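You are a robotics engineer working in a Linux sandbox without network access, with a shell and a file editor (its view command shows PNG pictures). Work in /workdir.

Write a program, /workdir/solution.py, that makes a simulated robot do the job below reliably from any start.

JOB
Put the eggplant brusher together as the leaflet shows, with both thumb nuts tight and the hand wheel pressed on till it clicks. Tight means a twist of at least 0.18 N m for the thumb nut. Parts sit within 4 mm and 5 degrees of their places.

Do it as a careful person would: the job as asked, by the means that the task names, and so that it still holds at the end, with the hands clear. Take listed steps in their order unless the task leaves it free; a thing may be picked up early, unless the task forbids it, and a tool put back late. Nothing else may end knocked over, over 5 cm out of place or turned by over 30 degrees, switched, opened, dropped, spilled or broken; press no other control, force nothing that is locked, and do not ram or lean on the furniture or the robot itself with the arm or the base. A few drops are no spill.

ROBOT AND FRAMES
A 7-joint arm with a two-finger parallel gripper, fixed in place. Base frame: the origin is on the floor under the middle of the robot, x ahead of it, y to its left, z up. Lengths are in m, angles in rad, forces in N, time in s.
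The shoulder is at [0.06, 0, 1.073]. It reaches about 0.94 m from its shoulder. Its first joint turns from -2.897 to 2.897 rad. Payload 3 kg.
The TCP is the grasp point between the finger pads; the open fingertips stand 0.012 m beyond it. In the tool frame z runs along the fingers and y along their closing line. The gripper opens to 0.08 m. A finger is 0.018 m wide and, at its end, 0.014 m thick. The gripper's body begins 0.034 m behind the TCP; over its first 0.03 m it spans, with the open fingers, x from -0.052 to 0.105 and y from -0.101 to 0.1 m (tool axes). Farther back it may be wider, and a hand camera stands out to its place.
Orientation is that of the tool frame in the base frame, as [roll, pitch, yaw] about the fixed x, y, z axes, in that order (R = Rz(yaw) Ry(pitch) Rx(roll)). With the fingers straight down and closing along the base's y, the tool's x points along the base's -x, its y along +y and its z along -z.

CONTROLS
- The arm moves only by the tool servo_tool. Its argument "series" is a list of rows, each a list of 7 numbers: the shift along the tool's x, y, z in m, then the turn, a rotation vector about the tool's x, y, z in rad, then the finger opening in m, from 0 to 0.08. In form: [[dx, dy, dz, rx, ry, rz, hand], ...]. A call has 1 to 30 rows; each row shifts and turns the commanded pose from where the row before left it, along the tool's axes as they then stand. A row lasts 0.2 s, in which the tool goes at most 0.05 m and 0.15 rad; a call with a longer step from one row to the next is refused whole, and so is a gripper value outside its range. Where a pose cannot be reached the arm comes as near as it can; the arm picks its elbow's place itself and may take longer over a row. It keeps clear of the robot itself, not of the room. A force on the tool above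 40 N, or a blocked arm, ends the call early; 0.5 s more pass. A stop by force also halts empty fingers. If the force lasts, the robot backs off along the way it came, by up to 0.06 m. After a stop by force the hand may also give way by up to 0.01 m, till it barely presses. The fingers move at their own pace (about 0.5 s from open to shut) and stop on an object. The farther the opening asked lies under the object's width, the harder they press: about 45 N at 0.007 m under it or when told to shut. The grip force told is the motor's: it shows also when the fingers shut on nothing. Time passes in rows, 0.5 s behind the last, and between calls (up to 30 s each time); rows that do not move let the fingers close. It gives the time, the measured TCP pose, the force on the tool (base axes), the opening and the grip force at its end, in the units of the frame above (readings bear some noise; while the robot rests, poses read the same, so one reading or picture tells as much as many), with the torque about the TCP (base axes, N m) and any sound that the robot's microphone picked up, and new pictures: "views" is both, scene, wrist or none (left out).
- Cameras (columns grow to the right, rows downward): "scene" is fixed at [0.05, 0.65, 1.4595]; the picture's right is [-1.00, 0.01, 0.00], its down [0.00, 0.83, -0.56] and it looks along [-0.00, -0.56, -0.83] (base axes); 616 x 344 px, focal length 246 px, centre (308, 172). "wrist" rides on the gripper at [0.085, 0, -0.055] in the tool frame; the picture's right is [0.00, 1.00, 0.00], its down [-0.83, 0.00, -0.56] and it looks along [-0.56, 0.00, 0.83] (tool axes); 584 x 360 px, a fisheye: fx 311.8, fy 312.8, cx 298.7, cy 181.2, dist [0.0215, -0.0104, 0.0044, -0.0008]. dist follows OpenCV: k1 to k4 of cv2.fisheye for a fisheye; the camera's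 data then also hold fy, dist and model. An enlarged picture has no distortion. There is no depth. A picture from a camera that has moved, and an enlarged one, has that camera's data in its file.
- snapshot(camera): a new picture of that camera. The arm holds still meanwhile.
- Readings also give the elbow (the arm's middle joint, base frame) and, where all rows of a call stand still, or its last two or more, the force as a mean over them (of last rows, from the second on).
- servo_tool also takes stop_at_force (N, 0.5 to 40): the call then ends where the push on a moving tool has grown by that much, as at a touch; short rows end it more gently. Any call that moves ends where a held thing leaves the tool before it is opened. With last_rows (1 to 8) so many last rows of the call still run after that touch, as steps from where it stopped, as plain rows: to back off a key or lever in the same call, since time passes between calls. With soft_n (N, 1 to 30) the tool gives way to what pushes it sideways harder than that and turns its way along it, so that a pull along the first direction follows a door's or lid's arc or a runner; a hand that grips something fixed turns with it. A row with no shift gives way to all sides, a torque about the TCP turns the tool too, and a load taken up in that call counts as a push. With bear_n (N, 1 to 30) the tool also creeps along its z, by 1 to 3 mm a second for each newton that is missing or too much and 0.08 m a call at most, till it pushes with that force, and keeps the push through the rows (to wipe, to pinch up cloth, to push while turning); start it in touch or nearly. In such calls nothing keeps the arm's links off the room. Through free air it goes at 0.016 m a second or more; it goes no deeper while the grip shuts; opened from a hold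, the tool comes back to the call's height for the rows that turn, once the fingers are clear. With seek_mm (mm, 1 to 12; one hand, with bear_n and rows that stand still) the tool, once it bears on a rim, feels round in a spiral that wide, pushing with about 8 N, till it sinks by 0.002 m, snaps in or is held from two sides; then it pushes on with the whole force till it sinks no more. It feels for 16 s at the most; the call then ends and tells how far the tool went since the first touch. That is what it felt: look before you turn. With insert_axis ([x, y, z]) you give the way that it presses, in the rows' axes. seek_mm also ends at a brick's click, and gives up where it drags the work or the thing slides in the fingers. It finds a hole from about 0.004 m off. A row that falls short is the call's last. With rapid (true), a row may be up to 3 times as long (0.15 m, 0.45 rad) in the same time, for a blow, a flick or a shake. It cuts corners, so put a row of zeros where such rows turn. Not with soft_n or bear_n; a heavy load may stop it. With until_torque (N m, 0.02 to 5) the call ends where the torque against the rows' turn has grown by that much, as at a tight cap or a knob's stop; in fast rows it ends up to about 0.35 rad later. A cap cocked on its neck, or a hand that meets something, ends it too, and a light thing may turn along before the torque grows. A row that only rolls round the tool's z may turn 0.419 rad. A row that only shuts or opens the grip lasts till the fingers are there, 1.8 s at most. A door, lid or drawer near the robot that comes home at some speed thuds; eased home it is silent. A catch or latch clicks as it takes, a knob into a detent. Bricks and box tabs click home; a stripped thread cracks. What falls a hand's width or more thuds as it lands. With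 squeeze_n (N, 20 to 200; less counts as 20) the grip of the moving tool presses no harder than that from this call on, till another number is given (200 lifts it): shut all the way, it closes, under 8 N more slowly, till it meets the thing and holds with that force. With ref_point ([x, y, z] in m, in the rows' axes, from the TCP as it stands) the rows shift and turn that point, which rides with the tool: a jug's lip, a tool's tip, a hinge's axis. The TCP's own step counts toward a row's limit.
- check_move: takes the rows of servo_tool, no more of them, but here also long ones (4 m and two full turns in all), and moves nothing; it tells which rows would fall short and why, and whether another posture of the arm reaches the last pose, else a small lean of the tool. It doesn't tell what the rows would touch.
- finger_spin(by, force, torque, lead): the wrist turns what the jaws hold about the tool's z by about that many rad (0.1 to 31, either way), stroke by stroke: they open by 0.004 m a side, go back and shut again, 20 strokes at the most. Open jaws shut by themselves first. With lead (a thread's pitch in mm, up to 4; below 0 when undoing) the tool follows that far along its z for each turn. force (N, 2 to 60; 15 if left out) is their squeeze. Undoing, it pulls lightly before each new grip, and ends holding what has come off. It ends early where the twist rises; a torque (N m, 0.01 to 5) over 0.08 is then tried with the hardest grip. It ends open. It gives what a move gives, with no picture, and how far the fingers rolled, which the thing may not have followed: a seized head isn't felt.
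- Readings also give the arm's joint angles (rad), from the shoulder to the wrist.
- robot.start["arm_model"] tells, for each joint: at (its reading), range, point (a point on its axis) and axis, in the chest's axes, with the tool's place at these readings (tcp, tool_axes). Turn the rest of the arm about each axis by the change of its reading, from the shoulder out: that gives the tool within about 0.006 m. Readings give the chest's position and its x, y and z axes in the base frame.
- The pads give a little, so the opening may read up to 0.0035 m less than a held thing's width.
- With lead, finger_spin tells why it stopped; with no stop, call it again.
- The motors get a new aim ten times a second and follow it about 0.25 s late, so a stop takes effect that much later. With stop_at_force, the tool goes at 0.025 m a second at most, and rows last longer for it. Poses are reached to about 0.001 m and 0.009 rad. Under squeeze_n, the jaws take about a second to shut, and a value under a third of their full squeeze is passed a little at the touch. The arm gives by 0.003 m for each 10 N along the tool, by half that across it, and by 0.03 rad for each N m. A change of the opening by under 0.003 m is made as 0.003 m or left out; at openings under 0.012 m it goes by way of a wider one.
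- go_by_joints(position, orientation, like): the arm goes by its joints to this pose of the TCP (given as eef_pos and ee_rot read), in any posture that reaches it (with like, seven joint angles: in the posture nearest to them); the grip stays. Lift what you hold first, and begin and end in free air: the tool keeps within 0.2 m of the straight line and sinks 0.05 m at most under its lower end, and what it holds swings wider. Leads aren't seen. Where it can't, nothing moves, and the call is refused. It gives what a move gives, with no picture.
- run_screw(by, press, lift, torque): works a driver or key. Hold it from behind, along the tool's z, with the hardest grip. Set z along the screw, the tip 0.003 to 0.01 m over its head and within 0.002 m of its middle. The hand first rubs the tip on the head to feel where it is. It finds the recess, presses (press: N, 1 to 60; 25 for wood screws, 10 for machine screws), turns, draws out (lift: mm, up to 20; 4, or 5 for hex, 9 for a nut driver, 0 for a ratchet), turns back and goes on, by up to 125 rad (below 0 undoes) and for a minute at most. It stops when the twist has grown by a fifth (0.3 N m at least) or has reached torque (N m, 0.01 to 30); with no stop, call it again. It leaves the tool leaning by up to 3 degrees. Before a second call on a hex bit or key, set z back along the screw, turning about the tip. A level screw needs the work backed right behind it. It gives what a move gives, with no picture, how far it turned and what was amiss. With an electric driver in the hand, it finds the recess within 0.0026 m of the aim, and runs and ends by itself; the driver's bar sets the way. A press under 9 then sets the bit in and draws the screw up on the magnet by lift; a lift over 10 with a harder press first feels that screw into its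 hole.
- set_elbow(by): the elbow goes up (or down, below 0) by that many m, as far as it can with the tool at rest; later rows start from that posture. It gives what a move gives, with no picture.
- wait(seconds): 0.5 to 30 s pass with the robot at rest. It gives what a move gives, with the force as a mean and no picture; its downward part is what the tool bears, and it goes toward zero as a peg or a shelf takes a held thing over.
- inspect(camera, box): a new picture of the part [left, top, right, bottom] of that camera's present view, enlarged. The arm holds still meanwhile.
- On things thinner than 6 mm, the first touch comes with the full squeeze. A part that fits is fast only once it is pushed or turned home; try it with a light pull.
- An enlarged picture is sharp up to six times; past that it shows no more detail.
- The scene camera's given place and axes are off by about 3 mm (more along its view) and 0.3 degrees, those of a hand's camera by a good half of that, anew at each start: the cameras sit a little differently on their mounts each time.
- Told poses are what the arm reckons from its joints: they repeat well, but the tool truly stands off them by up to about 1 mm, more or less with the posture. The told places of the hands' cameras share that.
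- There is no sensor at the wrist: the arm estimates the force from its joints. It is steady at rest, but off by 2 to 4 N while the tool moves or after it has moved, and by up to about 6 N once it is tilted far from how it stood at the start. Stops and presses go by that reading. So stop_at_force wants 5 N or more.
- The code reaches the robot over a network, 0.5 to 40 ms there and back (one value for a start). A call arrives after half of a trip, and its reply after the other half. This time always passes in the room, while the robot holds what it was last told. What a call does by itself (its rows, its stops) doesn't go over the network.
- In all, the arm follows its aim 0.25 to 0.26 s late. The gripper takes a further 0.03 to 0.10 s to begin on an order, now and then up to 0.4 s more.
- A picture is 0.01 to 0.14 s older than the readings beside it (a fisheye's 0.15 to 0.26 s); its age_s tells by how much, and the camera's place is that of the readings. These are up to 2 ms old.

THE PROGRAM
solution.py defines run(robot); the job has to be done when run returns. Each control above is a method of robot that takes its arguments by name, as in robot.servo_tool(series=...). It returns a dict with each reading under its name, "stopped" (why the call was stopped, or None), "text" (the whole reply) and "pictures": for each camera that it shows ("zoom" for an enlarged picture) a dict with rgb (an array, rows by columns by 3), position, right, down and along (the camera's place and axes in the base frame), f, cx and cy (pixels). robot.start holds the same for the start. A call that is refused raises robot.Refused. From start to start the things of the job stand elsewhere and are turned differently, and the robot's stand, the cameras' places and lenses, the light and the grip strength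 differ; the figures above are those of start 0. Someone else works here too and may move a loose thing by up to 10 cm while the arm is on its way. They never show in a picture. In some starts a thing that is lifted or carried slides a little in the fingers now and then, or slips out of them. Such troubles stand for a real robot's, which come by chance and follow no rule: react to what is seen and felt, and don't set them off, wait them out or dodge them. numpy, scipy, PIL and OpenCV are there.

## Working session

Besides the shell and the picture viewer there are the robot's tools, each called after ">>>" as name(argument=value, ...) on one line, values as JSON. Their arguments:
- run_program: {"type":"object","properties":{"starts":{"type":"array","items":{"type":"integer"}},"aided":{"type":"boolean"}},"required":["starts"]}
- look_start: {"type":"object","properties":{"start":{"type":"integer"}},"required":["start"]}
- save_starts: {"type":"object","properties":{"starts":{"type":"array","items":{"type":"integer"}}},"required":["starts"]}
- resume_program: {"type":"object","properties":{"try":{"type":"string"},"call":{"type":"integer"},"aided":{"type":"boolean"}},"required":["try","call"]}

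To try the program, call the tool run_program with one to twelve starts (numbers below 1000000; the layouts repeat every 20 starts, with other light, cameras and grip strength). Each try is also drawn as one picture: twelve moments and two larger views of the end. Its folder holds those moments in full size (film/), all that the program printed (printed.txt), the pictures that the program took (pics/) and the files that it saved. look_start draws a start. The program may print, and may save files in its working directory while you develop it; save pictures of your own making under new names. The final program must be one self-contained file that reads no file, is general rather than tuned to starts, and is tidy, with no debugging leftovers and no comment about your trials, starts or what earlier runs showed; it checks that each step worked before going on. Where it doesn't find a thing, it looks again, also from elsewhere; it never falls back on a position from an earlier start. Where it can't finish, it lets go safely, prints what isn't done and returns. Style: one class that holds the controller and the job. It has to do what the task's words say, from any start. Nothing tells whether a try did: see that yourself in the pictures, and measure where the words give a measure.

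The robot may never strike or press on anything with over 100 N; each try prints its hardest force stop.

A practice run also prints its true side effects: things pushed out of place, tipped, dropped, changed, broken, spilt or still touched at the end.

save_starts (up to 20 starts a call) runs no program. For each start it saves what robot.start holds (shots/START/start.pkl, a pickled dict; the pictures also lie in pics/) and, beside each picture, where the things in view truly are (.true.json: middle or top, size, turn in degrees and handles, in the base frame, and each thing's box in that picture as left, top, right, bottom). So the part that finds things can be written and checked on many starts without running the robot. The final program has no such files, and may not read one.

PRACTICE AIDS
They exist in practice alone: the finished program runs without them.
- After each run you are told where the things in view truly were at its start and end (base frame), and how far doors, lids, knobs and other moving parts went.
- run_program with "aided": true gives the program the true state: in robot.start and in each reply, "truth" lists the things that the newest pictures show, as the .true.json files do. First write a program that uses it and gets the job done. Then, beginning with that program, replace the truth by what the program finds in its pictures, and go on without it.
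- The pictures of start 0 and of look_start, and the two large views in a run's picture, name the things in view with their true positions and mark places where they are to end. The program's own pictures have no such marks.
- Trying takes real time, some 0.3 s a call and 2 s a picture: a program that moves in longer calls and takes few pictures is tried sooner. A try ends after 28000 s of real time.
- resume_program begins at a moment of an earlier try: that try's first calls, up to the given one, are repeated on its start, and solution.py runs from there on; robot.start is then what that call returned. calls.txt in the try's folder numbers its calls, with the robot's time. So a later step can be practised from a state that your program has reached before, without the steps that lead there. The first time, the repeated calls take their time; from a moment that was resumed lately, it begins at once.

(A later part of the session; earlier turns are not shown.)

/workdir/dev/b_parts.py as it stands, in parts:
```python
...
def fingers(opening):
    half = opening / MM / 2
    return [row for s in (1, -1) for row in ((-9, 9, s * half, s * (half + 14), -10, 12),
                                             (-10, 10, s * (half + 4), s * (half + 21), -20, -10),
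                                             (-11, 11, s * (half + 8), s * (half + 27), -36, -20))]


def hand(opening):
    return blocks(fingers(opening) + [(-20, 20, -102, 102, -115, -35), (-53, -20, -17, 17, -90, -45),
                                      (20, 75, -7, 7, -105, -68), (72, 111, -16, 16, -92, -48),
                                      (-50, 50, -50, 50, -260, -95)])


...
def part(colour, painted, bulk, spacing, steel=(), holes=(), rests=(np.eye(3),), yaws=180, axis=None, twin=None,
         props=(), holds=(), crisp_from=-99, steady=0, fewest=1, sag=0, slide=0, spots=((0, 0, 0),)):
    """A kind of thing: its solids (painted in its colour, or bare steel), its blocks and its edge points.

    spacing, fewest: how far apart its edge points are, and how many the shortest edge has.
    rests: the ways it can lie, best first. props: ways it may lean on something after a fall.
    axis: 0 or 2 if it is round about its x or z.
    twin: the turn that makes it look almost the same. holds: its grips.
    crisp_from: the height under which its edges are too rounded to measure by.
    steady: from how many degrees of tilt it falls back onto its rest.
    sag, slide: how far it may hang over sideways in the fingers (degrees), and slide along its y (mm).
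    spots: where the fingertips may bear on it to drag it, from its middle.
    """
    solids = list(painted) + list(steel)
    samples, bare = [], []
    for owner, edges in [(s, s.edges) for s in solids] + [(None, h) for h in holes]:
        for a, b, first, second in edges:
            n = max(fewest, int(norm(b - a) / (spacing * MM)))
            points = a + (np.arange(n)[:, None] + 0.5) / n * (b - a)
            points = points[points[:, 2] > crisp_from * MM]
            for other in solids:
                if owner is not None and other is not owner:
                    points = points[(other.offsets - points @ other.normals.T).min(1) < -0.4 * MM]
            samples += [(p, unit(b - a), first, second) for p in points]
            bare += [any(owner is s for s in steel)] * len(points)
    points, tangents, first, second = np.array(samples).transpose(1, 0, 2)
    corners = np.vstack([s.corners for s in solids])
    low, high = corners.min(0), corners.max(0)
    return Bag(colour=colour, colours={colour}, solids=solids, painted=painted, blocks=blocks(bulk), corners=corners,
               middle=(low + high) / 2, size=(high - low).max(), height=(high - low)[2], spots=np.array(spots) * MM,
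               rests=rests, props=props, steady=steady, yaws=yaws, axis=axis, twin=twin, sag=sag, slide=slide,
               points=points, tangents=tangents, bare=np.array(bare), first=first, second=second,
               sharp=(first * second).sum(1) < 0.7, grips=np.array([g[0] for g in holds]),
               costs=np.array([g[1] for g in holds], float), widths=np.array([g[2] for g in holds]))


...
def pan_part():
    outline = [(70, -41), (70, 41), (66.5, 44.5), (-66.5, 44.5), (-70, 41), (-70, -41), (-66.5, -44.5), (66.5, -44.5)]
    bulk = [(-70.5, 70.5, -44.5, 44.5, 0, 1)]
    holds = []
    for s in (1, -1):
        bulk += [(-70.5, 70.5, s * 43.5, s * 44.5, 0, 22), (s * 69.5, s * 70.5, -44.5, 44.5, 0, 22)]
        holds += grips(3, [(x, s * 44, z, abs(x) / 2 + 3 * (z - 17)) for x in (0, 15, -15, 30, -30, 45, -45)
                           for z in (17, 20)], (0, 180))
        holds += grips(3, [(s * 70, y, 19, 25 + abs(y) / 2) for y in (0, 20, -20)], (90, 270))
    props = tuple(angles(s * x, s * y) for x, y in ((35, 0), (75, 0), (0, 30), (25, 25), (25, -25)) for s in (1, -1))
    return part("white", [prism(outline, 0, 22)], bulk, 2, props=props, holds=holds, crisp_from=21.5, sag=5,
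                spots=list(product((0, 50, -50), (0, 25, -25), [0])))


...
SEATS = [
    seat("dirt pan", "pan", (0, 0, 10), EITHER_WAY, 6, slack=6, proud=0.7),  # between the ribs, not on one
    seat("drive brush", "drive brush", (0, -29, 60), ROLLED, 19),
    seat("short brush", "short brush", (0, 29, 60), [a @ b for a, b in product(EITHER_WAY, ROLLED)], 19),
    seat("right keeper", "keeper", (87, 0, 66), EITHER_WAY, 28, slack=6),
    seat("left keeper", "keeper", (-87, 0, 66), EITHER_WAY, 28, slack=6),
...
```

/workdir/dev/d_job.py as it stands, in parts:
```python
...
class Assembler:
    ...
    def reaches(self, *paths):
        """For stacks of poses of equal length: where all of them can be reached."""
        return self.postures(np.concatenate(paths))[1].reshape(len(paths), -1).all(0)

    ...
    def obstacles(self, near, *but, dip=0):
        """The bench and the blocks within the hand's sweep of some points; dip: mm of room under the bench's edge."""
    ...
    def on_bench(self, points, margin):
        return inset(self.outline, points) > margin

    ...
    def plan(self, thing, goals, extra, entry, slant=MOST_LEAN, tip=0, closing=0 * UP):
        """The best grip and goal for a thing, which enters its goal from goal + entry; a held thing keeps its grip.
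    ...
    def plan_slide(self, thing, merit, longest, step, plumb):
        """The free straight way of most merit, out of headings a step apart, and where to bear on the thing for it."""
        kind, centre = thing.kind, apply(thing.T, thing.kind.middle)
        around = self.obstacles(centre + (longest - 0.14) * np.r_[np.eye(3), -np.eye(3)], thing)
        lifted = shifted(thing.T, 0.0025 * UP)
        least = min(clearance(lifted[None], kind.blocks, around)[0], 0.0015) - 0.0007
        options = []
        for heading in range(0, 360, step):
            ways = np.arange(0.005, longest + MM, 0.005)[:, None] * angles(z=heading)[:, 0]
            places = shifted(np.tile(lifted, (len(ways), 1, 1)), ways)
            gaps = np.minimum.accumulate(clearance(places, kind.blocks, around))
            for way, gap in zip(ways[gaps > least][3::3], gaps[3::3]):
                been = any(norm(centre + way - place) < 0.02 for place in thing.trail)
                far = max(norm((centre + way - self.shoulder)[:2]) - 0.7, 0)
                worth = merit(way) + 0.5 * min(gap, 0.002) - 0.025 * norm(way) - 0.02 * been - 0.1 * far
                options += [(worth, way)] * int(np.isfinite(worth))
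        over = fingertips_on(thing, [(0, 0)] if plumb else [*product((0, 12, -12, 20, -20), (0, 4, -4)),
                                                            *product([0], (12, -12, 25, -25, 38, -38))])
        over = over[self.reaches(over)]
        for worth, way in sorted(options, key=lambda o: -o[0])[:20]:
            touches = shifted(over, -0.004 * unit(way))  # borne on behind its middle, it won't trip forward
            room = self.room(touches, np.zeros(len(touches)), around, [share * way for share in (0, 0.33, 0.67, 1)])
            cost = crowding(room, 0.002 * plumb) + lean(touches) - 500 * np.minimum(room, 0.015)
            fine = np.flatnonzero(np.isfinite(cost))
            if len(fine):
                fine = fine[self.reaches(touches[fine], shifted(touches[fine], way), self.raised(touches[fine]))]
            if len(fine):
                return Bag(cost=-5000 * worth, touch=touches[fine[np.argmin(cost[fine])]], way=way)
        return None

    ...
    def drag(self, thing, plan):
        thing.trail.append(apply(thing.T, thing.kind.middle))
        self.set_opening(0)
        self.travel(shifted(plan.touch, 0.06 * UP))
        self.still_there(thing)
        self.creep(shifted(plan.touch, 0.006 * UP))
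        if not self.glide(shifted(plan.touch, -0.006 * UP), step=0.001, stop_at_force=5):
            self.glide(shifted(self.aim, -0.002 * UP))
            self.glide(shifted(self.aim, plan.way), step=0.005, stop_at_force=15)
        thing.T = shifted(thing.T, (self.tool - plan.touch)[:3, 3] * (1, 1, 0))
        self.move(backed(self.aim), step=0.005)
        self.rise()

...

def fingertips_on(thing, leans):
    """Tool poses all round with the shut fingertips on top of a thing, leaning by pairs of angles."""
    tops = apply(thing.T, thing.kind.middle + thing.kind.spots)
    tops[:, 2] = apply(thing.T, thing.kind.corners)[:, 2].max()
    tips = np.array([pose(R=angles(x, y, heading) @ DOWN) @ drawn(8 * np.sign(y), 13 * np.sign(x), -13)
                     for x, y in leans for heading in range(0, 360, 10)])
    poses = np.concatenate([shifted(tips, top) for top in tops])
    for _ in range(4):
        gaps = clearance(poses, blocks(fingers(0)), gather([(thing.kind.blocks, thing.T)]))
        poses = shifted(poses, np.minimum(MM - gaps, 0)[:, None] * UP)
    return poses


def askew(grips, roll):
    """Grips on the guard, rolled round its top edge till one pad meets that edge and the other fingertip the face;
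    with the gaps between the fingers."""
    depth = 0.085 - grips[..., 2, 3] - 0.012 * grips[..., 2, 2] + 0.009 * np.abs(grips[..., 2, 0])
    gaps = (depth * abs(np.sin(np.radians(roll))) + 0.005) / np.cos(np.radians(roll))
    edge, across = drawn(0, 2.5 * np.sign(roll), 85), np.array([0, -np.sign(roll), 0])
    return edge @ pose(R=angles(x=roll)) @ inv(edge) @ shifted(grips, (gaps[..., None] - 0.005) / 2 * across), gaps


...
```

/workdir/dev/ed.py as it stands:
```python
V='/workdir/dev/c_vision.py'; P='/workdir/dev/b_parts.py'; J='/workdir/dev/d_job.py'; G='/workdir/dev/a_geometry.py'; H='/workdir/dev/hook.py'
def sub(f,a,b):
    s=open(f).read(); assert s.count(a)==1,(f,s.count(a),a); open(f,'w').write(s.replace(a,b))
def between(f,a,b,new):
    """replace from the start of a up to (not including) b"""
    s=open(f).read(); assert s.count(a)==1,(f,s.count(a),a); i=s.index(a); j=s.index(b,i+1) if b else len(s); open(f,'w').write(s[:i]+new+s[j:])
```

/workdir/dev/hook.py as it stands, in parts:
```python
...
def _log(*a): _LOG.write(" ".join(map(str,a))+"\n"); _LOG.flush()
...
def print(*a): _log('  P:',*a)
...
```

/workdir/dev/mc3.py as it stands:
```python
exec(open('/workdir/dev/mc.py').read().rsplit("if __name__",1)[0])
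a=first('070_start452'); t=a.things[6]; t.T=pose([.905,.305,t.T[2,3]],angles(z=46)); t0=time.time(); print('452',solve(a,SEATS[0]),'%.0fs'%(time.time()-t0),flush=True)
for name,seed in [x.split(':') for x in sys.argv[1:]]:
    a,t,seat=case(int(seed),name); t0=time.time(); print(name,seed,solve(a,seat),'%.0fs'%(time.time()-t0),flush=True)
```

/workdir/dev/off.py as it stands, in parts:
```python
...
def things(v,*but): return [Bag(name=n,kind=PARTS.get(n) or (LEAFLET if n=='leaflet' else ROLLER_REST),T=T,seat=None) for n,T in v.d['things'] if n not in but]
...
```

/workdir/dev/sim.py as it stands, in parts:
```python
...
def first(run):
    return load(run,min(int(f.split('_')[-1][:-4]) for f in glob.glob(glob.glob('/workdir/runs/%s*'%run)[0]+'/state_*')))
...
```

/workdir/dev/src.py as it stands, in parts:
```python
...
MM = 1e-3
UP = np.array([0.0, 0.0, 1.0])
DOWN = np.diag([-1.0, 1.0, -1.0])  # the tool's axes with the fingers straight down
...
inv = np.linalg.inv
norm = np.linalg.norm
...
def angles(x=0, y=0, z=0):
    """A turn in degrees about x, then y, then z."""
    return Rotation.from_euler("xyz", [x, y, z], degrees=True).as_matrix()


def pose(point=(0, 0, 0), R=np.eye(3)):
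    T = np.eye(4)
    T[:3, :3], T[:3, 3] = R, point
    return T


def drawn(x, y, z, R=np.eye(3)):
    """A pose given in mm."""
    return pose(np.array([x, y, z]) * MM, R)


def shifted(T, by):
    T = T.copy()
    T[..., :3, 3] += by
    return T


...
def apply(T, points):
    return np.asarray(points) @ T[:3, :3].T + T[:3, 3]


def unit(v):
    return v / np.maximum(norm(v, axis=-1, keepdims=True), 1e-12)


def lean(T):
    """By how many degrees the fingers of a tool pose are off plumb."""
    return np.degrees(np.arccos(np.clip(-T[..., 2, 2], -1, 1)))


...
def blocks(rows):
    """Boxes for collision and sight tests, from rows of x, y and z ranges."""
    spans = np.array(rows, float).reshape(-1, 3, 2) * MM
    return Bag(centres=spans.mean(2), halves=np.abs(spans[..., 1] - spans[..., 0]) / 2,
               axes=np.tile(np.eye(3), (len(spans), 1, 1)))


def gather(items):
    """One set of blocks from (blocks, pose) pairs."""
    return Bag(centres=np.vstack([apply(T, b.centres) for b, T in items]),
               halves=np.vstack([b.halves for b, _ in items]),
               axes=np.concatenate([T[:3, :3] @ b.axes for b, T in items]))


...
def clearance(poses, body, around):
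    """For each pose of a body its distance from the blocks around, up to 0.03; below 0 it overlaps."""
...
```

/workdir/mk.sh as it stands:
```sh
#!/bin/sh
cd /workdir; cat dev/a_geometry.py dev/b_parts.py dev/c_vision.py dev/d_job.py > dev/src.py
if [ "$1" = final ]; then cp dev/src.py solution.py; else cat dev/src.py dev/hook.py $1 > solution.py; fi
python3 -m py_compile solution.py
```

```bash
cd /workdir; cat > dev/x_far.py <<'E'

# ---- experiment: push the pan outward first
_oldnm=Assembler.next_move; _PUSH=[0]
def _nm(s,t,seat):
    c=apply(t.T,t.kind.middle)
    if t.name=='pan' and _PUSH[0]<2 and norm((c-s.shoulder)[:2])<.875:
        _PUSH[0]+=1; out=unit((c-s.shoulder)*(1,1,0)); cs=apply(t.T,t.kind.corners)
        p=s.plan_slide(t,lambda w:(2*w@out if norm((c+w-s.shoulder)[:2])<.9 and s.on_bench(cs+w,.005).all() and norm(w)<.1 else -np.inf),.1,12,False)
        _log('   PUSH',p and np.round(p.way*1000),p and lean(p.touch))
        if p: return 0,s.drag,p
    _PUSH[0]=9
    if t.name=='pan': _log('   pan at r %.3f yaw %.0f'%(norm((c-s.shoulder)[:2]),np.degrees(np.arctan2(t.T[1,0],t.T[0,0]))),np.round(c*1000))
    return _oldnm(s,t,seat)
Assembler.next_move=_nm
Assembler.open_seats=property(lambda s:[x for x in SEATS[:1] if not any(t.seat is x for t in s.things)])
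E
./mk.sh dev/x_far.py
```

```text
(no output)
```

>>> run_program(starts=[452,451,447,440], aided=true)

```text
start 452: the program ran to its end; ended at 853 s after 426 calls; force stops 0; side effects: none; picture: runs/071_start452/film.png
truly, at the start (base frame, m): brusher frame middle [0.709, 0.395, 0.791], turned -43.0 degrees; dirt pan middle [0.835, 0.253, 0.751], turned 45.0 degrees; drive brush middle [0.481, 0.563, 0.769], turned -57.0 degrees; short brush middle [0.505, 0.498, 0.769], turned -57.0 degrees; bearing keeper middle [0.529, 0.25, 0.758], turned 22.0 degrees; bearing keeper middle [0.416, 0.371, 0.75], turned -85.0 degrees; splash guard middle [0.639, 0.212, 0.79], turned -42.0 degrees; thumb nut middle [0.498, 0.345, 0.752], turned -133.0 degrees; thumb nut middle [0.693, 0.235, 0.748], turned -116.0 degrees; hand wheel middle [0.696, 0.114, 0.775], turned -132.0 degrees; fittings board middle [0.602, 0.204, 0.752], turned -42.0 degrees
truly, at the end (base frame, m): brusher frame middle [0.709, 0.395, 0.791], turned -43.0 degrees; dirt pan middle [0.888, 0.322, 0.751], turned 54.0 degrees; drive brush middle [0.481, 0.563, 0.769], turned -57.0 degrees; short brush middle [0.505, 0.498, 0.769], turned -57.0 degrees; bearing keeper middle [0.529, 0.25, 0.758], turned 22.0 degrees; bearing keeper middle [0.416, 0.371, 0.75], turned -85.0 degrees; splash guard middle [0.639, 0.212, 0.79], turned -42.0 degrees; thumb nut middle [0.498, 0.345, 0.752], turned -133.0 degrees; thumb nut middle [0.693, 0.235, 0.748], turned -116.0 degrees; hand wheel middle [0.696, 0.114, 0.775], turned -132.0 degrees; fittings board middle [0.602, 0.204, 0.752], turned -42.0 degrees
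truly, parts that move: brown mailer right inner wall turns from 90 (shut) to 0 (open) degrees: -0 at the start, -0 to -0 on the way, -0 at the end

start 451: the program ran to its end; ended at 201 s after 105 calls; force stops 0; side effects: none; picture: runs/071_start451/film.png
truly, at the start (base frame, m): brusher frame middle [0.637, 0.353, 0.791], turned -55.0 degrees; dirt pan middle [0.804, 0.259, 0.751], turned -145.0 degrees; drive brush middle [0.468, 0.564, 0.769], turned -41.0 degrees; short brush middle [0.509, 0.507, 0.769], turned -41.0 degrees; bearing keeper middle [0.384, 0.424, 0.75], turned 54.0 degrees; bearing keeper middle [0.498, 0.311, 0.758], turned 55.0 degrees; splash guard middle [0.605, 0.195, 0.79], turned -45.0 degrees; thumb nut middle [0.701, 0.2, 0.748], turned -67.0 degrees; thumb nut middle [0.568, 0.109, 0.749], turned -108.0 degrees; hand wheel middle [0.657, 0.094, 0.775], turned -135.0 degrees; fittings board middle [0.568, 0.189, 0.752], turned -45.0 degrees; seed packet middle [0.291, 0.508, 0.749], turned -41.0 degrees
truly, at the end (base frame, m): brusher frame middle [0.637, 0.353, 0.791], turned -55.0 degrees; dirt pan middle [0.638, 0.354, 0.761], turned 125.0 degrees; drive brush middle [0.468, 0.564, 0.769], turned -41.0 degrees; short brush middle [0.509, 0.507, 0.769], turned -41.0 degrees; bearing keeper middle [0.384, 0.424, 0.75], turned 54.0 degrees; bearing keeper middle [0.498, 0.311, 0.758], turned 55.0 degrees; splash guard middle [0.605, 0.195, 0.79], turned -45.0 degrees; thumb nut middle [0.701, 0.2, 0.748], turned -67.0 degrees; thumb nut middle [0.568, 0.109, 0.749], turned -108.0 degrees; hand wheel middle [0.657, 0.094, 0.775], turned -135.0 degrees; fittings board middle [0.568, 0.189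, 0.752], turned -45.0 degrees; roller rest middle [0.483, 0.53, 0.747], turned -41.0 degrees; brusher leaflet middle [0.803, 0.58, 0.873], turned -52.0 degrees; seed packet middle [0.383, 0.6, 0.749], turned -48.0 degrees
truly, parts that move: light switch rocker turns from -7 (shut) to 7 (open) degrees: 7 at the start, 7 to 7 on the way, 7 at the end; brown mailer right inner wall turns from 90 (shut) to 0 (open) degrees: -0 at the start, -0 to -0 on the way, -0 at the end; second light switch rocker turns from -7 (shut) to 7 (open) degrees: 7 at the start, 7 to 7 on the way, 7 at the end

start 447: the program ran to its end; ended at 197 s after 109 calls; force stops 0; side effects: none; picture: runs/071_start447/film.png
truly, at the start (base frame, m): brusher frame middle [0.706, -0.111, 0.791], turned -85.0 degrees; dirt pan middle [0.736, -0.292, 0.751], turned -164.0 degrees; drive brush middle [0.711, 0.125, 0.769], turned -107.0 degrees; short brush middle [0.677, 0.064, 0.769], turned -107.0 degrees; bearing keeper middle [0.514, 0.077, 0.75], turned 13.0 degrees; bearing keeper middle [0.579, -0.079, 0.758], turned 1.0 degrees; splash guard middle [0.589, -0.213, 0.79], turned -89.0 degrees; thumb nut middle [0.458, -0.139, 0.748], turned 20.0 degrees; thumb nut middle [0.475, -0.256, 0.748], turned 67.0 degrees; hand wheel middle [0.556, -0.322, 0.775], turned -179.0 degrees; seed packet middle [0.565, 0.254, 0.749], turned -86.0 degrees; brown mailer right inner wall middle [0.59, 0.341, 0.741], turned to -0.0 degrees (shut 90.0, open 0.0); brown mailer right wall top middle [0.59, 0.374, 0.741], turned to -0.0 degrees (shut 90.0, open 0.0); brown mailer right front ear middle [0.512, 0.421, 0.741], turned to -0.0 degrees (shut 90.0, open 0.0);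 brown mailer right outer wall middle [0.59, 0.408, 0.741], turned to -0.0 degrees (shut 90.0, open 0.0); seed packet middle [0.695, 0.254, 0.749], turned -93.0 degrees
truly, at the end (base frame, m): brusher frame middle [0.706, -0.111, 0.791], turned -85.0 degrees; dirt pan middle [0.707, -0.112, 0.761], turned -86.0 degrees; drive brush middle [0.711, 0.125, 0.769], turned -107.0 degrees; short brush middle [0.677, 0.064, 0.769], turned -107.0 degrees; bearing keeper middle [0.514, 0.077, 0.75], turned 13.0 degrees; bearing keeper middle [0.579, -0.079, 0.758], turned 1.0 degrees; splash guard middle [0.589, -0.213, 0.79], turned -89.0 degrees; thumb nut middle [0.458, -0.139, 0.748], turned 20.0 degrees; thumb nut middle [0.475, -0.256, 0.748], turned 67.0 degrees; hand wheel middle [0.556, -0.322, 0.775], turned -179.0 degrees; fittings board middle [0.557, -0.192, 0.752], turned -89.0 degrees; roller rest middle [0.687, 0.097, 0.747], turned -107.0 degrees; brusher leaflet middle [0.941, -0.027, 0.873], turned -90.0 degrees
truly, parts that move: brown mailer right inner wall turns from 90 (shut) to 0 (open) degrees: -0 at the start, -0 to -0 on the way, -0 at the end; brown mailer right wall top turns from 90 (shut) to 0 (open) degrees: -0 at the start, -0 to -0 on the way, -0 at the end; brown mailer right front ear turns from 90 (shut) to 0 (open) degrees: -0 at the start, -0 to -0 on the way, -0 at the end; brown mailer right outer wall turns from 90 (shut) to 0 (open) degrees: -0 at the start, -0 to -0 on the way, -0 at the end

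start 440: the program ran to its end; ended at 198 s after 106 calls; force stops 0; side effects: none; picture: runs/071_start440/film.png
truly, at the start (base frame, m): brusher frame middle [0.619, 0.464, 0.791], turned -39.0 degrees; dirt pan middle [0.76, 0.333, 0.751], turned -47.0 degrees; drive brush middle [0.412, 0.652, 0.769], turned -38.0 degrees; short brush middle [0.456, 0.597, 0.769], turned -38.0 degrees; bearing keeper middle [0.379, 0.475, 0.75], turned -150.0 degrees; bearing keeper middle [0.446, 0.394, 0.758], turned 15.0 degrees; splash guard middle [0.579, 0.31, 0.79], turned -48.0 degrees; thumb nut middle [0.477, 0.246, 0.748], turned 149.0 degrees; thumb nut middle [0.543, 0.3, 0.756], turned -164.0 degrees; hand wheel middle [0.625, 0.207, 0.775], turned -138.0 degrees; seed packet middle [0.255, 0.614, 0.749], turned -41.0 degrees; brown mailer right inner wall middle [0.211, 0.694, 0.741], turned to -0.0 degrees (shut 90.0, open 0.0); roller rest middle [0.428, 0.619, 0.747], turned -38.0 degrees
truly, at the end (base frame, m): brusher frame middle [0.619, 0.464, 0.791], turned -39.0 degrees; dirt pan middle [0.62, 0.464, 0.761], turned 141.0 degrees; drive brush middle [0.412, 0.652, 0.769], turned -38.0 degrees; short brush middle [0.456, 0.597, 0.769], turned -38.0 degrees; bearing keeper middle [0.379, 0.475, 0.75], turned -150.0 degrees; bearing keeper middle [0.446, 0.394, 0.758], turned 15.0 degrees; splash guard middle [0.579, 0.31, 0.79], turned -48.0 degrees; thumb nut middle [0.477, 0.246, 0.748], turned 149.0 degrees; thumb nut middle [0.543, 0.3, 0.756], turned -164.0 degrees; hand wheel middle [0.625, 0.207, 0.775], turned -138.0 degrees; fittings board middle [0.541, 0.306, 0.752], turned -48.0 degrees; brusher leaflet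 middle [0.796, 0.642, 0.873], turned -35.0 degrees; roller rest middle [0.428, 0.619, 0.747], turned -38.0 degrees
truly, parts that move: brown mailer right inner wall turns from 90 (shut) to 0 (open) degrees: -0 at the start, -0 to -0 on the way, -0 at the end
```

```bash
cd /workdir; for d in runs/071_*; do echo == $d; grep -v "^calibrate\|^find_frame\|^survey.*d[0-9]*$\|check_hold\|sight_frame\|still_there\|plan_aside.*none" $d/log.txt | cut -c1-150 | head -40; done
```

```text
== runs/071_start440
--- dirt pan try 0 at #32
locate #32-39 1.1s pan tilt 0.0 z -0.1 err [-0.2  0.2  0.6] d5
   PUSH [64. 71.  0.] 24.99999999999999
drag #39-50 0.2s 
locate #50-57 1.0s pan tilt 0.0 z 0.1 err [1.1 0.9 0.7] d8
   PUSH [15. 48.  0.] 24.99999999999999
drag #57-66 0.2s 
locate #66-73 1.0s pan tilt 0.0 z -0.1 err [ 0.4 -0.2  0.6] d11
   pan at r 0.833 yaw 154 [798. 385. 752.]
plan_seat #73-73 0.3s pan cost 17 lean 0/0 at [15. 44. 20.] margin 12.0/8.0
insert #95-96 0.0s short -0.4 force [-1.2, -3.0, 3.6]
confirm #99-106 0.6s dirt pan [0.3 0.8 -0.8 | 0.1 0.2 0.1] q0.94 f0.92 seen 1.87 d19
  P: The dirt pan is in place.
  P: The brusher is assembled.
calls 106 cpu 36
== runs/071_start447
--- dirt pan try 0 at #38
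locate #38-45 1.0s pan tilt 0.0 z -0.0 err [-0.1  0.3 -0. ] d5
   PUSH [ 49. -10.   0.] 0.0
drag #45-54 0.2s 
locate #54-61 1.0s pan tilt 0.0 z -0.0 err [ 0.3  0.2 -0. ] d8
   PUSH [ 49. -10.   0.] 0.0
drag #61-70 0.2s 
locate #70-77 1.0s pan tilt 0.0 z -0.0 err [ 0.2  0.6 -0. ] d11
   pan at r 0.736 yaw 16 [ 736. -291.  751.]
plan_seat #77-77 0.3s pan cost 9 lean 0/0 at [  0. -44.  20.] margin 12.0/8.0
insert #98-99 0.0s short -0.5 force [0.3, 0.4, 1.1]
confirm #102-109 0.6s dirt pan [-1.3 -0.7 -1.7 | -0.2 0.4 -0.3] q0.94 f0.87 seen 1.83 d19
  P: The dirt pan is in place.
  P: The brusher is assembled.
calls 109 cpu 42
== runs/071_start451
--- dirt pan try 0 at #32
locate #32-39 1.0s pan tilt 0.0 z -0.1 err [-0.1 -0.5  0.1] d5
   PUSH [59. 26.  0.] 3.9999999999998583
drag #39-50 0.2s 
locate #50-57 1.1s pan tilt 0.0 z -0.0 err [0.1 0.2 0.2] d8
   PUSH [23. 26.  0.] 12.000000000000048
drag #57-66 0.2s 
locate #66-73 1.1s pan tilt 0.0 z -0.0 err [ 0.6 -0.1  0.2] d11
   pan at r 0.851 yaw 34 [863. 284. 751.]
plan_seat #73-73 0.5s pan cost 40 lean 8/8 at [-30.  44.  20.] margin 12.0/8.0
insert #94-95 0.0s short -0.1 force [1.0, -2.6, 0.7]
confirm #98-105 0.5s dirt pan [0.3 0.7 -0.7 | 0.0 0.1 -0.2] q0.99 f0.80 seen 1.88 d19
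  P: The dirt pan is in place.
  P: The brusher is assembled.
calls 105 cpu 33
== runs/071_start452
--- dirt pan try 0 at #32
locate #32-39 1.3s pan tilt 0.0 z -0.0 err [ 0.8 -0.1  0.6] d5
   PUSH [64. 71.  0.] 24.99999999999999
drag #39-50 0.2s 
locate #50-57 1.0s pan tilt 0.0 z -0.1 err [0.8 0.1 0.5] d8
   pan at r 0.889 yaw 54 [889. 322. 752.]
plan_seat #57-57 0.9s pan none
plan_drag #57-57 3.3s way [-53. -38.   0.] lean 20 cost 27
drag #57-66 0.2s 
locate #66-73 0.7s pan tilt 0.0 z -0.0 err [0.5 0.1 0.6] d11
   pan at r 0.889 yaw 54 [888. 322. 752.]
plan_seat #73-73 0.9s pan none
plan_drag #73-73 3.4s way [-53. -38.   0.] lean 20 cost 26
drag #73-82 0.2s 
locate #82-89 0.8s pan tilt 0.0 z -0.0 err [0.7 0.1 0.6] d14
   pan at r 0.889 yaw 54 [889. 322. 752.]
plan_seat #89-89 1.0s pan none
plan_drag #89-89 3.3s way [-53. -38.   0.] lean 20 cost 27
drag #89-98 0.2s 
locate #98-105 0.9s pan tilt 0.0 z 0.0 err [ 0.4 -0.5  0.6] d17
   pan at r 0.889 yaw 54 [888. 321. 752.]
plan_seat #105-105 0.9s pan none
plan_drag #105-105 3.3s way [-53. -38.   0.] lean 20 cost 26
drag #105-114 0.2s 
locate #114-121 0.8s pan tilt 0.0 z -0.0 err [0.8 0.1 0.5] d20
   pan at r 0.889 yaw 54 [889. 322. 752.]
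plan_seat #121-121 0.9s pan none
plan_drag #121-121 3.4s way [-53. -38.   0.] lean 20 cost 27
drag #121-130 0.2s 
locate #130-137 0.9s pan tilt 0.0 z -0.1 err [ 0.5 -0.3  0.5] d23
   pan at r 0.889 yaw 54 [889. 322. 752.]
plan_seat #137-137 0.9s pan none
plan_drag #137-137 3.3s way [-53. -38.   0.] lean 20 cost 26
drag #137-146 0.2s 
locate #146-153 0.7s pan tilt 0.0 z -0.0 err [0.6 0.1 0.6] d26
   pan at r 0.889 yaw 54 [889. 322. 752.]
plan_seat #153-153 0.9s pan none
plan_drag #153-153 3.4s way [-53. -38.   0.] lean 20 cost 27
drag #153-162 0.2s 
locate #162-169 0.7s pan tilt 0.0 z -0.0 err [ 0.7 -0.1  0.6] d29
```

```bash
cd /workdir; export OMP_NUM_THREADS=1; cat > /tmp/e.py <<'E'
exec(open('/workdir/dev/ed.py').read())
sub(P,'spots=((0, 0, 0),)):','floor=()):')
sub(P,'''    spots: where the fingertips may bear on it to drag it, from its middle.
''','''    floor: if it is hollow, the spots inside it where the fingertips may bear to drag it.
''')
sub(P,'''spots=np.array(spots) * MM,''','''floor=np.array(floor) * MM,''')
sub(P,'''spots=list(product((0, 50, -50), (0, 25, -25), [0])))''','''floor=list(product((0, 50, -50), (0, 24, -24), [1])))''')
between(J,'def fingertips_on','def askew','''def fingertips_on(thing, leans):
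    """Tool poses all round with the shut fingertips on top of a thing or on its floor, leaning by pairs of angles."""
    kind, body = thing.kind, gather([(thing.kind.blocks, thing.T)])
    tips = np.array([pose(R=angles(x, y, heading) @ DOWN) @ drawn(8 * np.sign(y), 13 * np.sign(x), -13)
                     for x, y in leans for heading in range(0, 360, 10)])
    if len(kind.floor):
        poses = np.concatenate([shifted(tips, spot) for spot in apply(thing.T, kind.floor)])
        return poses[clearance(shifted(poses, 0.005 * UP), blocks(fingers(0)), body) > 0.004]
    poses = shifted(tips, np.r_[apply(thing.T, kind.middle)[:2], apply(thing.T, kind.corners)[:, 2].max()])
    for _ in range(4):
        poses = shifted(poses, np.minimum(MM - clearance(poses, blocks(fingers(0)), body), 0)[:, None] * UP)
    return poses


''')
E
python3 /tmp/e.py; python3 dev/mc3.py pan:31 pan:47 pan:52 pan:60 pan:72 pan:112 pan:132 pan:187; ./mk.sh dev/x_far.py
```

```text
452 ['STUCK'] 3s
pan 31 ['drag125/2', 'ok9'] 3s
pan 47 ['drag125/-25', 'ok9'] 2s
pan 52 ['drag110/-3', 'ok9'] 4s
pan 60 ['drag125/-10', 'ok9'] 5s
pan 72 ['drag125/-1', 'ok9'] 5s
pan 112 ['drag80/17', 'ok32'] 5s
pan 132 ['drag125/3', 'ok9'] 4s
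pan 187 ['drag125/-25', 'ok9'] 2s
```

```bash
cd /workdir; export OMP_NUM_THREADS=1; cat > dev/far2.py <<'E'
exec(open('/workdir/dev/mc.py').read().rsplit("if __name__",1)[0])
for p,yaw in (((.905,.305),46),((.889,.322),54)):
    a=first('070_start452'); t=a.things[6]; t.T=pose([*p,t.T[2,3]],angles(z=yaw))
    t.kind.floor=np.array(list(product((-56,-50,-44,-38,-30),(-24,-12,0,12,18,24,30),[1])))*MM
    for l in ((0,25),(0,-25),(0,32),(0,-32),(0,38),(0,-38),(0,48),(0,-48),(12,25),(-12,25),(12,-25),(-12,-25),(12,35),(-12,35),(12,-35),(-12,-35),(20,0),(-20,0)):
        o=fingertips_on(t,[l]); r=a.reaches(o); o=o[r]
        if not len(o): continue
        room=a.room(o,np.zeros(len(o)),a.obstacles(t.T[:3,3],t)); k=np.argmax(room)
        print(l,r.sum(),(room>0).sum(),'%.0f'%(room[k]*1000),np.round(apply(inv(t.T),o[k,:3,3])*1000))
    print()
E
python3 dev/far2.py
```

```text
(0, 25) 6 1 1 [-48.  -0.  16.]
(0, -25) 8 1 1 [-48.  -0.  16.]
(0, 32) 1 0 -9 [-44.  18.  16.]
(0, -32) 1 0 -9 [-44.  18.  16.]
(0, -38) 1 0 -14 [-46.  18.  16.]
(12, 25) 17 0 -0 [-45.   3.  18.]
(-12, 25) 12 4 1 [-34.  20.  18.]
(12, -25) 10 0 -2 [-45.   9.  18.]
(-12, -25) 17 0 -0 [-45.   3.  18.]
(12, 35) 5 1 1 [-40.   8.  18.]
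(-12, 35) 1 0 -26 [-40.  27.  18.]
(12, -35) 6 0 -10 [-47.  22.  18.]
(-12, -35) 5 0 -10 [-40.   8.  18.]

(0, 25) 15 0 -4 [-48. -12.  16.]
(0, -25) 22 0 -4 [-48. -12.  16.]
(0, 32) 6 0 -8 [-50.  -0.  16.]
(0, -32) 13 0 -8 [-50.  -0.  16.]
(0, 38) 2 0 -12 [-46.  12.  16.]
(0, -38) 6 0 -14 [-46.  12.  16.]
(12, 25) 36 0 -4 [-47.  -9.  18.]
(-12, 25) 33 1 1 [-40.   0.  18.]
(12, -25) 35 0 -7 [-44.  -4.  18.]
(-12, -25) 36 0 -4 [-47.  -9.  18.]
(12, 35) 16 0 -6 [-42.   2.  18.]
(-12, 35) 9 0 -27 [-40.  20.  18.]
(12, -35) 20 0 -10 [-44.  -2.  18.]
(-12, -35) 16 0 -10 [-40.  15.  18.]
(20, 0) 5 0 -14 [-36.  22.  18.]
(-20, 0) 5 5 1 [-38.  14.  18.]
```

```bash
cd /workdir; export OMP_NUM_THREADS=1; cat > /tmp/e.py <<'E'
exec(open('/workdir/dev/ed.py').read())
sub(P,'''floor=list(product((0, 50, -50), (0, 24, -24), [1])))''','''floor=list(product((0, 40, -40, 52, -52), (0, 12, -12, 24, -24), [4])))''')
sub(P,'''    floor: if it is hollow, the spots inside it where the fingertips may bear to drag it.
''','''    floor: if it is hollow, spots just over its floor, where the fingertips may bear to drag it.
''')
sub(J,'''        over = over[self.reaches(over)]
''','''        over = np.concatenate([some[(clearance(some, hand(0), around) > -0.004) & self.reaches(some)]
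                               for some in np.array_split(over, 8)])
        over = over[np.argsort(lean(over), kind="stable")[:800]]
''')
sub(J,'''return poses[clearance(shifted(poses, 0.005 * UP), blocks(fingers(0)), body) > 0.004]''','''return poses[clearance(poses, blocks(fingers(0)), body) > 0.003]''')
sub(J,'''shifted(plan.touch, -0.006 * UP), step=0.001''','''shifted(plan.touch, -0.01 * UP), step=0.001''')
E
python3 /tmp/e.py; /usr/bin/time -v python3 dev/mc3.py pan:31 pan:47 pan:52 pan:60 pan:72 pan:112 pan:132 pan:187 2>&1 | grep "pan\|452\|Maximum res\|Error"; ./mk.sh dev/x_far.py
```

```text
(no output)
```

```bash
cd /workdir; export OMP_NUM_THREADS=1; echo 'import resource; print("MB",resource.getrusage(0).ru_maxrss//1000)' >> dev/mc3.py; python3 dev/mc3.py pan:31 pan:47 pan:52 pan:60 pan:72 pan:112 pan:132 pan:187 2>&1 | tail -12
```

```text
452 ['drag110/21', 'ok32'] 7s
pan 31 ['drag125/2', 'ok9'] 6s
pan 47 ['drag125/-29', 'ok9'] 2s
pan 52 ['drag110/-3', 'ok9'] 8s
pan 60 ['drag140/-15', 'ok9'] 9s
pan 72 ['drag125/-1', 'ok9'] 8s
pan 112 ['drag125/8', 'ok17'] 8s
pan 132 ['drag140/-1', 'ok9'] 7s
pan 187 ['drag125/-25', 'ok9'] 2s
MB 224
```

>>> run_program(starts=[452,472,451,453], aided=true)

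```text
start 452: the program ran to its end; ended at 225 s after 125 calls; force stops 0; side effects: none; picture: runs/072_start452/film.png
truly, at the start (base frame, m): brusher frame middle [0.709, 0.395, 0.791], turned -43.0 degrees; dirt pan middle [0.835, 0.253, 0.751], turned 45.0 degrees; drive brush middle [0.481, 0.563, 0.769], turned -57.0 degrees; short brush middle [0.505, 0.498, 0.769], turned -57.0 degrees; bearing keeper middle [0.529, 0.25, 0.758], turned 22.0 degrees; bearing keeper middle [0.416, 0.371, 0.75], turned -85.0 degrees; splash guard middle [0.639, 0.212, 0.79], turned -42.0 degrees; thumb nut middle [0.498, 0.345, 0.752], turned -133.0 degrees; thumb nut middle [0.693, 0.235, 0.748], turned -116.0 degrees; hand wheel middle [0.696, 0.114, 0.775], turned -132.0 degrees; fittings board middle [0.602, 0.204, 0.752], turned -42.0 degrees
truly, at the end (base frame, m): brusher frame middle [0.709, 0.395, 0.791], turned -43.0 degrees; dirt pan middle [0.709, 0.395, 0.761], turned -43.0 degrees; drive brush middle [0.481, 0.563, 0.769], turned -57.0 degrees; short brush middle [0.505, 0.498, 0.769], turned -57.0 degrees; bearing keeper middle [0.529, 0.25, 0.758], turned 22.0 degrees; bearing keeper middle [0.416, 0.371, 0.75], turned -85.0 degrees; splash guard middle [0.639, 0.212, 0.79], turned -42.0 degrees; thumb nut middle [0.498, 0.345, 0.752], turned -133.0 degrees; thumb nut middle [0.693, 0.235, 0.748], turned -116.0 degrees; hand wheel middle [0.696, 0.114, 0.775], turned -132.0 degrees; fittings board middle [0.602, 0.204, 0.752], turned -42.0 degrees; brusher leaflet middle [0.816, 0.626, 0.873], turned -36.0 degrees; roller rest middle [0.486, 0.527, 0.747], turned -57.0 degrees
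truly, parts that move: brown mailer right inner wall turns from 90 (shut) to 0 (open) degrees: -0 at the start, -0 to -0 on the way, -0 at the end

start 472: the program ran to its end; ended at 266 s after 143 calls; force stops 0; side effects: none; picture: runs/072_start472/film.png
truly, at the start (base frame, m): brusher frame middle [0.709, 0.395, 0.791], turned -43.0 degrees; dirt pan middle [0.835, 0.253, 0.751], turned 45.0 degrees; drive brush middle [0.481, 0.563, 0.769], turned -57.0 degrees; short brush middle [0.505, 0.498, 0.769], turned -57.0 degrees; bearing keeper middle [0.529, 0.25, 0.758], turned 22.0 degrees; bearing keeper middle [0.416, 0.371, 0.75], turned -85.0 degrees; splash guard middle [0.639, 0.212, 0.79], turned -42.0 degrees; thumb nut middle [0.498, 0.345, 0.752], turned -133.0 degrees; thumb nut middle [0.693, 0.235, 0.748], turned -116.0 degrees; hand wheel middle [0.696, 0.114, 0.775], turned -132.0 degrees; fittings board middle [0.602, 0.204, 0.752], turned -42.0 degrees; roller rest middle [0.486, 0.527, 0.747], turned -57.0 degrees
truly, at the end (base frame, m): brusher frame middle [0.709, 0.395, 0.791], turned -43.0 degrees; dirt pan middle [0.709, 0.394, 0.761], turned -43.0 degrees; drive brush middle [0.481, 0.563, 0.769], turned -57.0 degrees; short brush middle [0.505, 0.498, 0.769], turned -57.0 degrees; bearing keeper middle [0.529, 0.25, 0.758], turned 22.0 degrees; bearing keeper middle [0.416, 0.371, 0.75], turned -85.0 degrees; splash guard middle [0.639, 0.212, 0.79], turned -42.0 degrees; thumb nut middle [0.498, 0.345, 0.752], turned -133.0 degrees; thumb nut middle [0.693, 0.235, 0.748], turned -116.0 degrees; hand wheel middle [0.696, 0.114, 0.775], turned -132.0 degrees; fittings board middle [0.602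, 0.204, 0.752], turned -42.0 degrees; brusher leaflet middle [0.816, 0.626, 0.873], turned -36.0 degrees; roller rest middle [0.486, 0.527, 0.747], turned -57.0 degrees
truly, parts that move: brown mailer right inner wall turns from 90 (shut) to 0 (open) degrees: -0 at the start, -0 to -0 on the way, -0 at the end

start 451: the program ran to its end; ended at 236 s after 125 calls; force stops 0; side effects: none; picture: runs/072_start451/film.png
truly, at the start (base frame, m): brusher frame middle [0.637, 0.353, 0.791], turned -55.0 degrees; dirt pan middle [0.804, 0.259, 0.751], turned -145.0 degrees; drive brush middle [0.468, 0.564, 0.769], turned -41.0 degrees; short brush middle [0.509, 0.507, 0.769], turned -41.0 degrees; bearing keeper middle [0.384, 0.424, 0.75], turned 54.0 degrees; bearing keeper middle [0.498, 0.311, 0.758], turned 55.0 degrees; splash guard middle [0.605, 0.195, 0.79], turned -45.0 degrees; thumb nut middle [0.701, 0.2, 0.748], turned -67.0 degrees; thumb nut middle [0.568, 0.109, 0.749], turned -108.0 degrees; hand wheel middle [0.657, 0.094, 0.775], turned -135.0 degrees; fittings board middle [0.568, 0.189, 0.752], turned -45.0 degrees; seed packet middle [0.291, 0.508, 0.749], turned -41.0 degrees
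truly, at the end (base frame, m): brusher frame middle [0.637, 0.353, 0.791], turned -55.0 degrees; dirt pan middle [0.637, 0.353, 0.761], turned 125.0 degrees; drive brush middle [0.468, 0.564, 0.769], turned -41.0 degrees; short brush middle [0.509, 0.507, 0.769], turned -41.0 degrees; bearing keeper middle [0.384, 0.424, 0.75], turned 54.0 degrees; bearing keeper middle [0.498, 0.311, 0.758], turned 55.0 degrees; splash guard middle [0.605, 0.195, 0.79], turned -45.0 degrees; thumb nut middle [0.701, 0.2, 0.748], turned -67.0 degrees; thumb nut middle [0.568, 0.109, 0.749], turned -108.0 degrees; hand wheel middle [0.657, 0.094, 0.775], turned -135.0 degrees; fittings board middle [0.568, 0.189, 0.752], turned -45.0 degrees; roller rest middle [0.483, 0.53, 0.747], turned -41.0 degrees; brusher leaflet middle [0.803, 0.58, 0.873], turned -52.0 degrees; seed packet middle [0.383, 0.6, 0.749], turned -48.0 degrees
truly, parts that move: light switch rocker turns from -7 (shut) to 7 (open) degrees: 7 at the start, 7 to 7 on the way, 7 at the end; brown mailer right inner wall turns from 90 (shut) to 0 (open) degrees: -0 at the start, -0 to -0 on the way, -0 at the end; second light switch rocker turns from -7 (shut) to 7 (open) degrees: 7 at the start, 7 to 7 on the way, 7 at the end

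start 453: the program ran to its end; ended at 243 s after 125 calls; force stops 0; side effects: none; picture: runs/072_start453/film.png
truly, at the start (base frame, m): brusher frame middle [0.623, 0.424, 0.791], turned -49.0 degrees; dirt pan middle [0.806, 0.333, 0.751], turned 22.0 degrees; drive brush middle [0.433, 0.592, 0.769], turned -52.0 degrees; short brush middle [0.463, 0.529, 0.769], turned -52.0 degrees; bearing keeper middle [0.375, 0.41, 0.75], turned -112.0 degrees; bearing keeper middle [0.498, 0.336, 0.758], turned 62.0 degrees; splash guard middle [0.606, 0.275, 0.79], turned -47.0 degrees; thumb nut middle [0.556, 0.191, 0.748], turned 41.0 degrees; thumb nut middle [0.408, 0.32, 0.748], turned 12.0 degrees; hand wheel middle [0.654, 0.172, 0.775], turned -137.0 degrees; seed packet middle [0.291, 0.579, 0.749], turned -41.0 degrees; roller rest middle [0.441, 0.556, 0.747], turned -52.0 degrees; fittings board middle [0.569, 0.271, 0.752], turned -47.0 degrees
truly, at the end (base frame, m): brusher frame middle [0.623, 0.424, 0.791], turned -49.0 degrees; dirt pan middle [0.622, 0.424, 0.761], turned -49.0 degrees; drive brush middle [0.433, 0.592, 0.769], turned -52.0 degrees; short brush middle [0.463, 0.529, 0.769], turned -52.0 degrees; bearing keeper middle [0.375, 0.41, 0.75], turned -112.0 degrees; bearing keeper middle [0.498, 0.336, 0.758], turned 62.0 degrees; splash guard middle [0.606, 0.275, 0.79], turned -47.0 degrees; thumb nut middle [0.556, 0.191, 0.748], turned 41.0 degrees; thumb nut middle [0.408, 0.32, 0.748], turned 12.0 degrees; hand wheel middle [0.654, 0.172, 0.775], turned -137.0 degrees; fittings board middle [0.569, 0.271, 0.752], turned -47.0 degrees; roller rest middle [0.441, 0.556, 0.747], turned -52.0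 degrees; brusher leaflet middle [0.777, 0.646, 0.873], turned -45.0 degrees; seed packet middle [0.383, 0.671, 0.749], turned -48.0 degrees; seed packet middle [0.291, 0.579, 0.749], turned -41.0 degrees
truly, parts that move: brown mailer right inner wall turns from 90 (shut) to 0 (open) degrees: -0 at the start, -0 to -0 on the way, -0 at the end
```

```bash
cd /workdir; for d in runs/072_*; do echo == $d; grep -v "^calibrate\|^find_frame\|^survey.*d[0-9]*$\|check_hold\|sight_frame\|still_there\|plan_aside.*none\|^locate" $d/log.txt | cut -c1-150 | head -24; done
```

```text
== runs/072_start451
--- dirt pan try 0 at #32
   PUSH [59. 26.  0.] 3.99999999999995
drag #39-50 0.2s 
   PUSH [23. 26.  0.] 12.000000000000018
drag #57-68 0.2s 
   pan at r 0.880 yaw 33 [884. 308. 751.]
plan_seat #75-75 0.7s pan none
plan_drag #75-75 3.8s way [-101.  -73.    0.] lean 20 cost 1
drag #75-86 0.2s 
   pan at r 0.761 yaw 40 [782. 240. 751.]
plan_seat #93-93 0.4s pan cost 9 lean 0/0 at [  0. -44.  20.] margin 12.0/8.0
insert #114-115 0.0s short 0.1 force [-0.4, 0.3, 2.3]
confirm #118-125 0.6s dirt pan [-0.0 -0.8 -0.7 | 0.0 0.2 -0.2] q0.99 f0.81 seen 1.87 d22
  P: The dirt pan is in place.
  P: The brusher is assembled.
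calls 125 cpu 36
== runs/072_start452
--- dirt pan try 0 at #32
   PUSH [43. 48.  0.] 12.000000000000018
drag #39-50 0.2s 
   PUSH [18.  8.  0.] 19.999999999999993
drag #57-68 0.2s 
   pan at r 0.892 yaw 42 [898. 306. 751.]
plan_seat #75-75 0.9s pan none
plan_drag #75-75 4.6s way [-74. -82.   0.] lean 25 cost 17
drag #75-86 0.2s 
   pan at r 0.800 yaw 40 [828. 224. 751.]
plan_seat #93-93 0.3s pan cost 24 lean 0/0 at [-30. -44.  20.] margin 12.0/8.0
insert #114-115 0.0s short 1.6 force [-0.1, -1.6, 2.7]
confirm #118-125 0.6s dirt pan [-0.2 -0.2 -0.4 | 0.2 -0.1 0.3] q1.00 f0.91 seen 1.91 d22
  P: The dirt pan is in place.
  P: The brusher is assembled.
calls 125 cpu 46
== runs/072_start453
--- dirt pan try 0 at #32
   PUSH [40. 29.  0.] 11.999999999999988
drag #39-50 0.2s 
   PUSH [28. 21.  0.] 24.99999999999999
drag #57-68 0.2s 
   pan at r 0.894 yaw 27 [867. 385. 751.]
plan_seat #75-75 0.7s pan none
plan_drag #75-75 3.8s way [-55. -95.   0.] lean 25 cost 29
drag #75-86 0.2s 
   pan at r 0.805 yaw 27 [811. 290. 751.]
plan_seat #93-93 0.3s pan cost 24 lean 0/0 at [-30. -44.  20.] margin 12.0/8.0
insert #114-115 0.0s short 0.8 force [-1.5, -1.8, 5.1]
confirm #118-125 0.5s dirt pan [-0.1 -1.1 -0.7 | -0.0 0.5 -0.0] q0.99 f0.89 seen 1.87 d22
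  P: The dirt pan is in place.
  P: The brusher is assembled.
calls 125 cpu 43
== runs/072_start472
--- dirt pan try 0 at #32
   PUSH [43. 48.  0.] 12.000000000000018
drag #39-50 0.2s 
   PUSH [18.  8.  0.] 19.999999999999993
drag #57-68 0.2s 
   pan at r 0.890 yaw 45 [895. 307. 752.]
plan_seat #75-75 1.0s pan none
plan_drag #75-75 4.6s way [-33. -37.   0.] lean 25 cost 34
drag #75-86 0.2s 
   pan at r 0.847 yaw 42 [863. 268. 752.]
plan_seat #93-93 0.8s pan none
plan_drag #93-93 1.1s way [-20.   4.   0.] lean 0 cost 23
drag #93-104 0.2s 
   pan at r 0.829 yaw 42 [843. 273. 752.]
plan_seat #111-111 0.8s pan cost 46 lean 8/8 at [-45. -44.  20.] margin 12.0/8.0
insert #132-133 0.0s short -0.0 force [-1.6, 1.0, 4.0]
confirm #136-143 0.6s dirt pan [0.6 -0.5 -0.1 | 0.2 -0.2 -0.3] q0.97 f0.90 seen 1.94 d25
  P: The dirt pan is in place.
  P: The brusher is assembled.
calls 143 cpu 51
```

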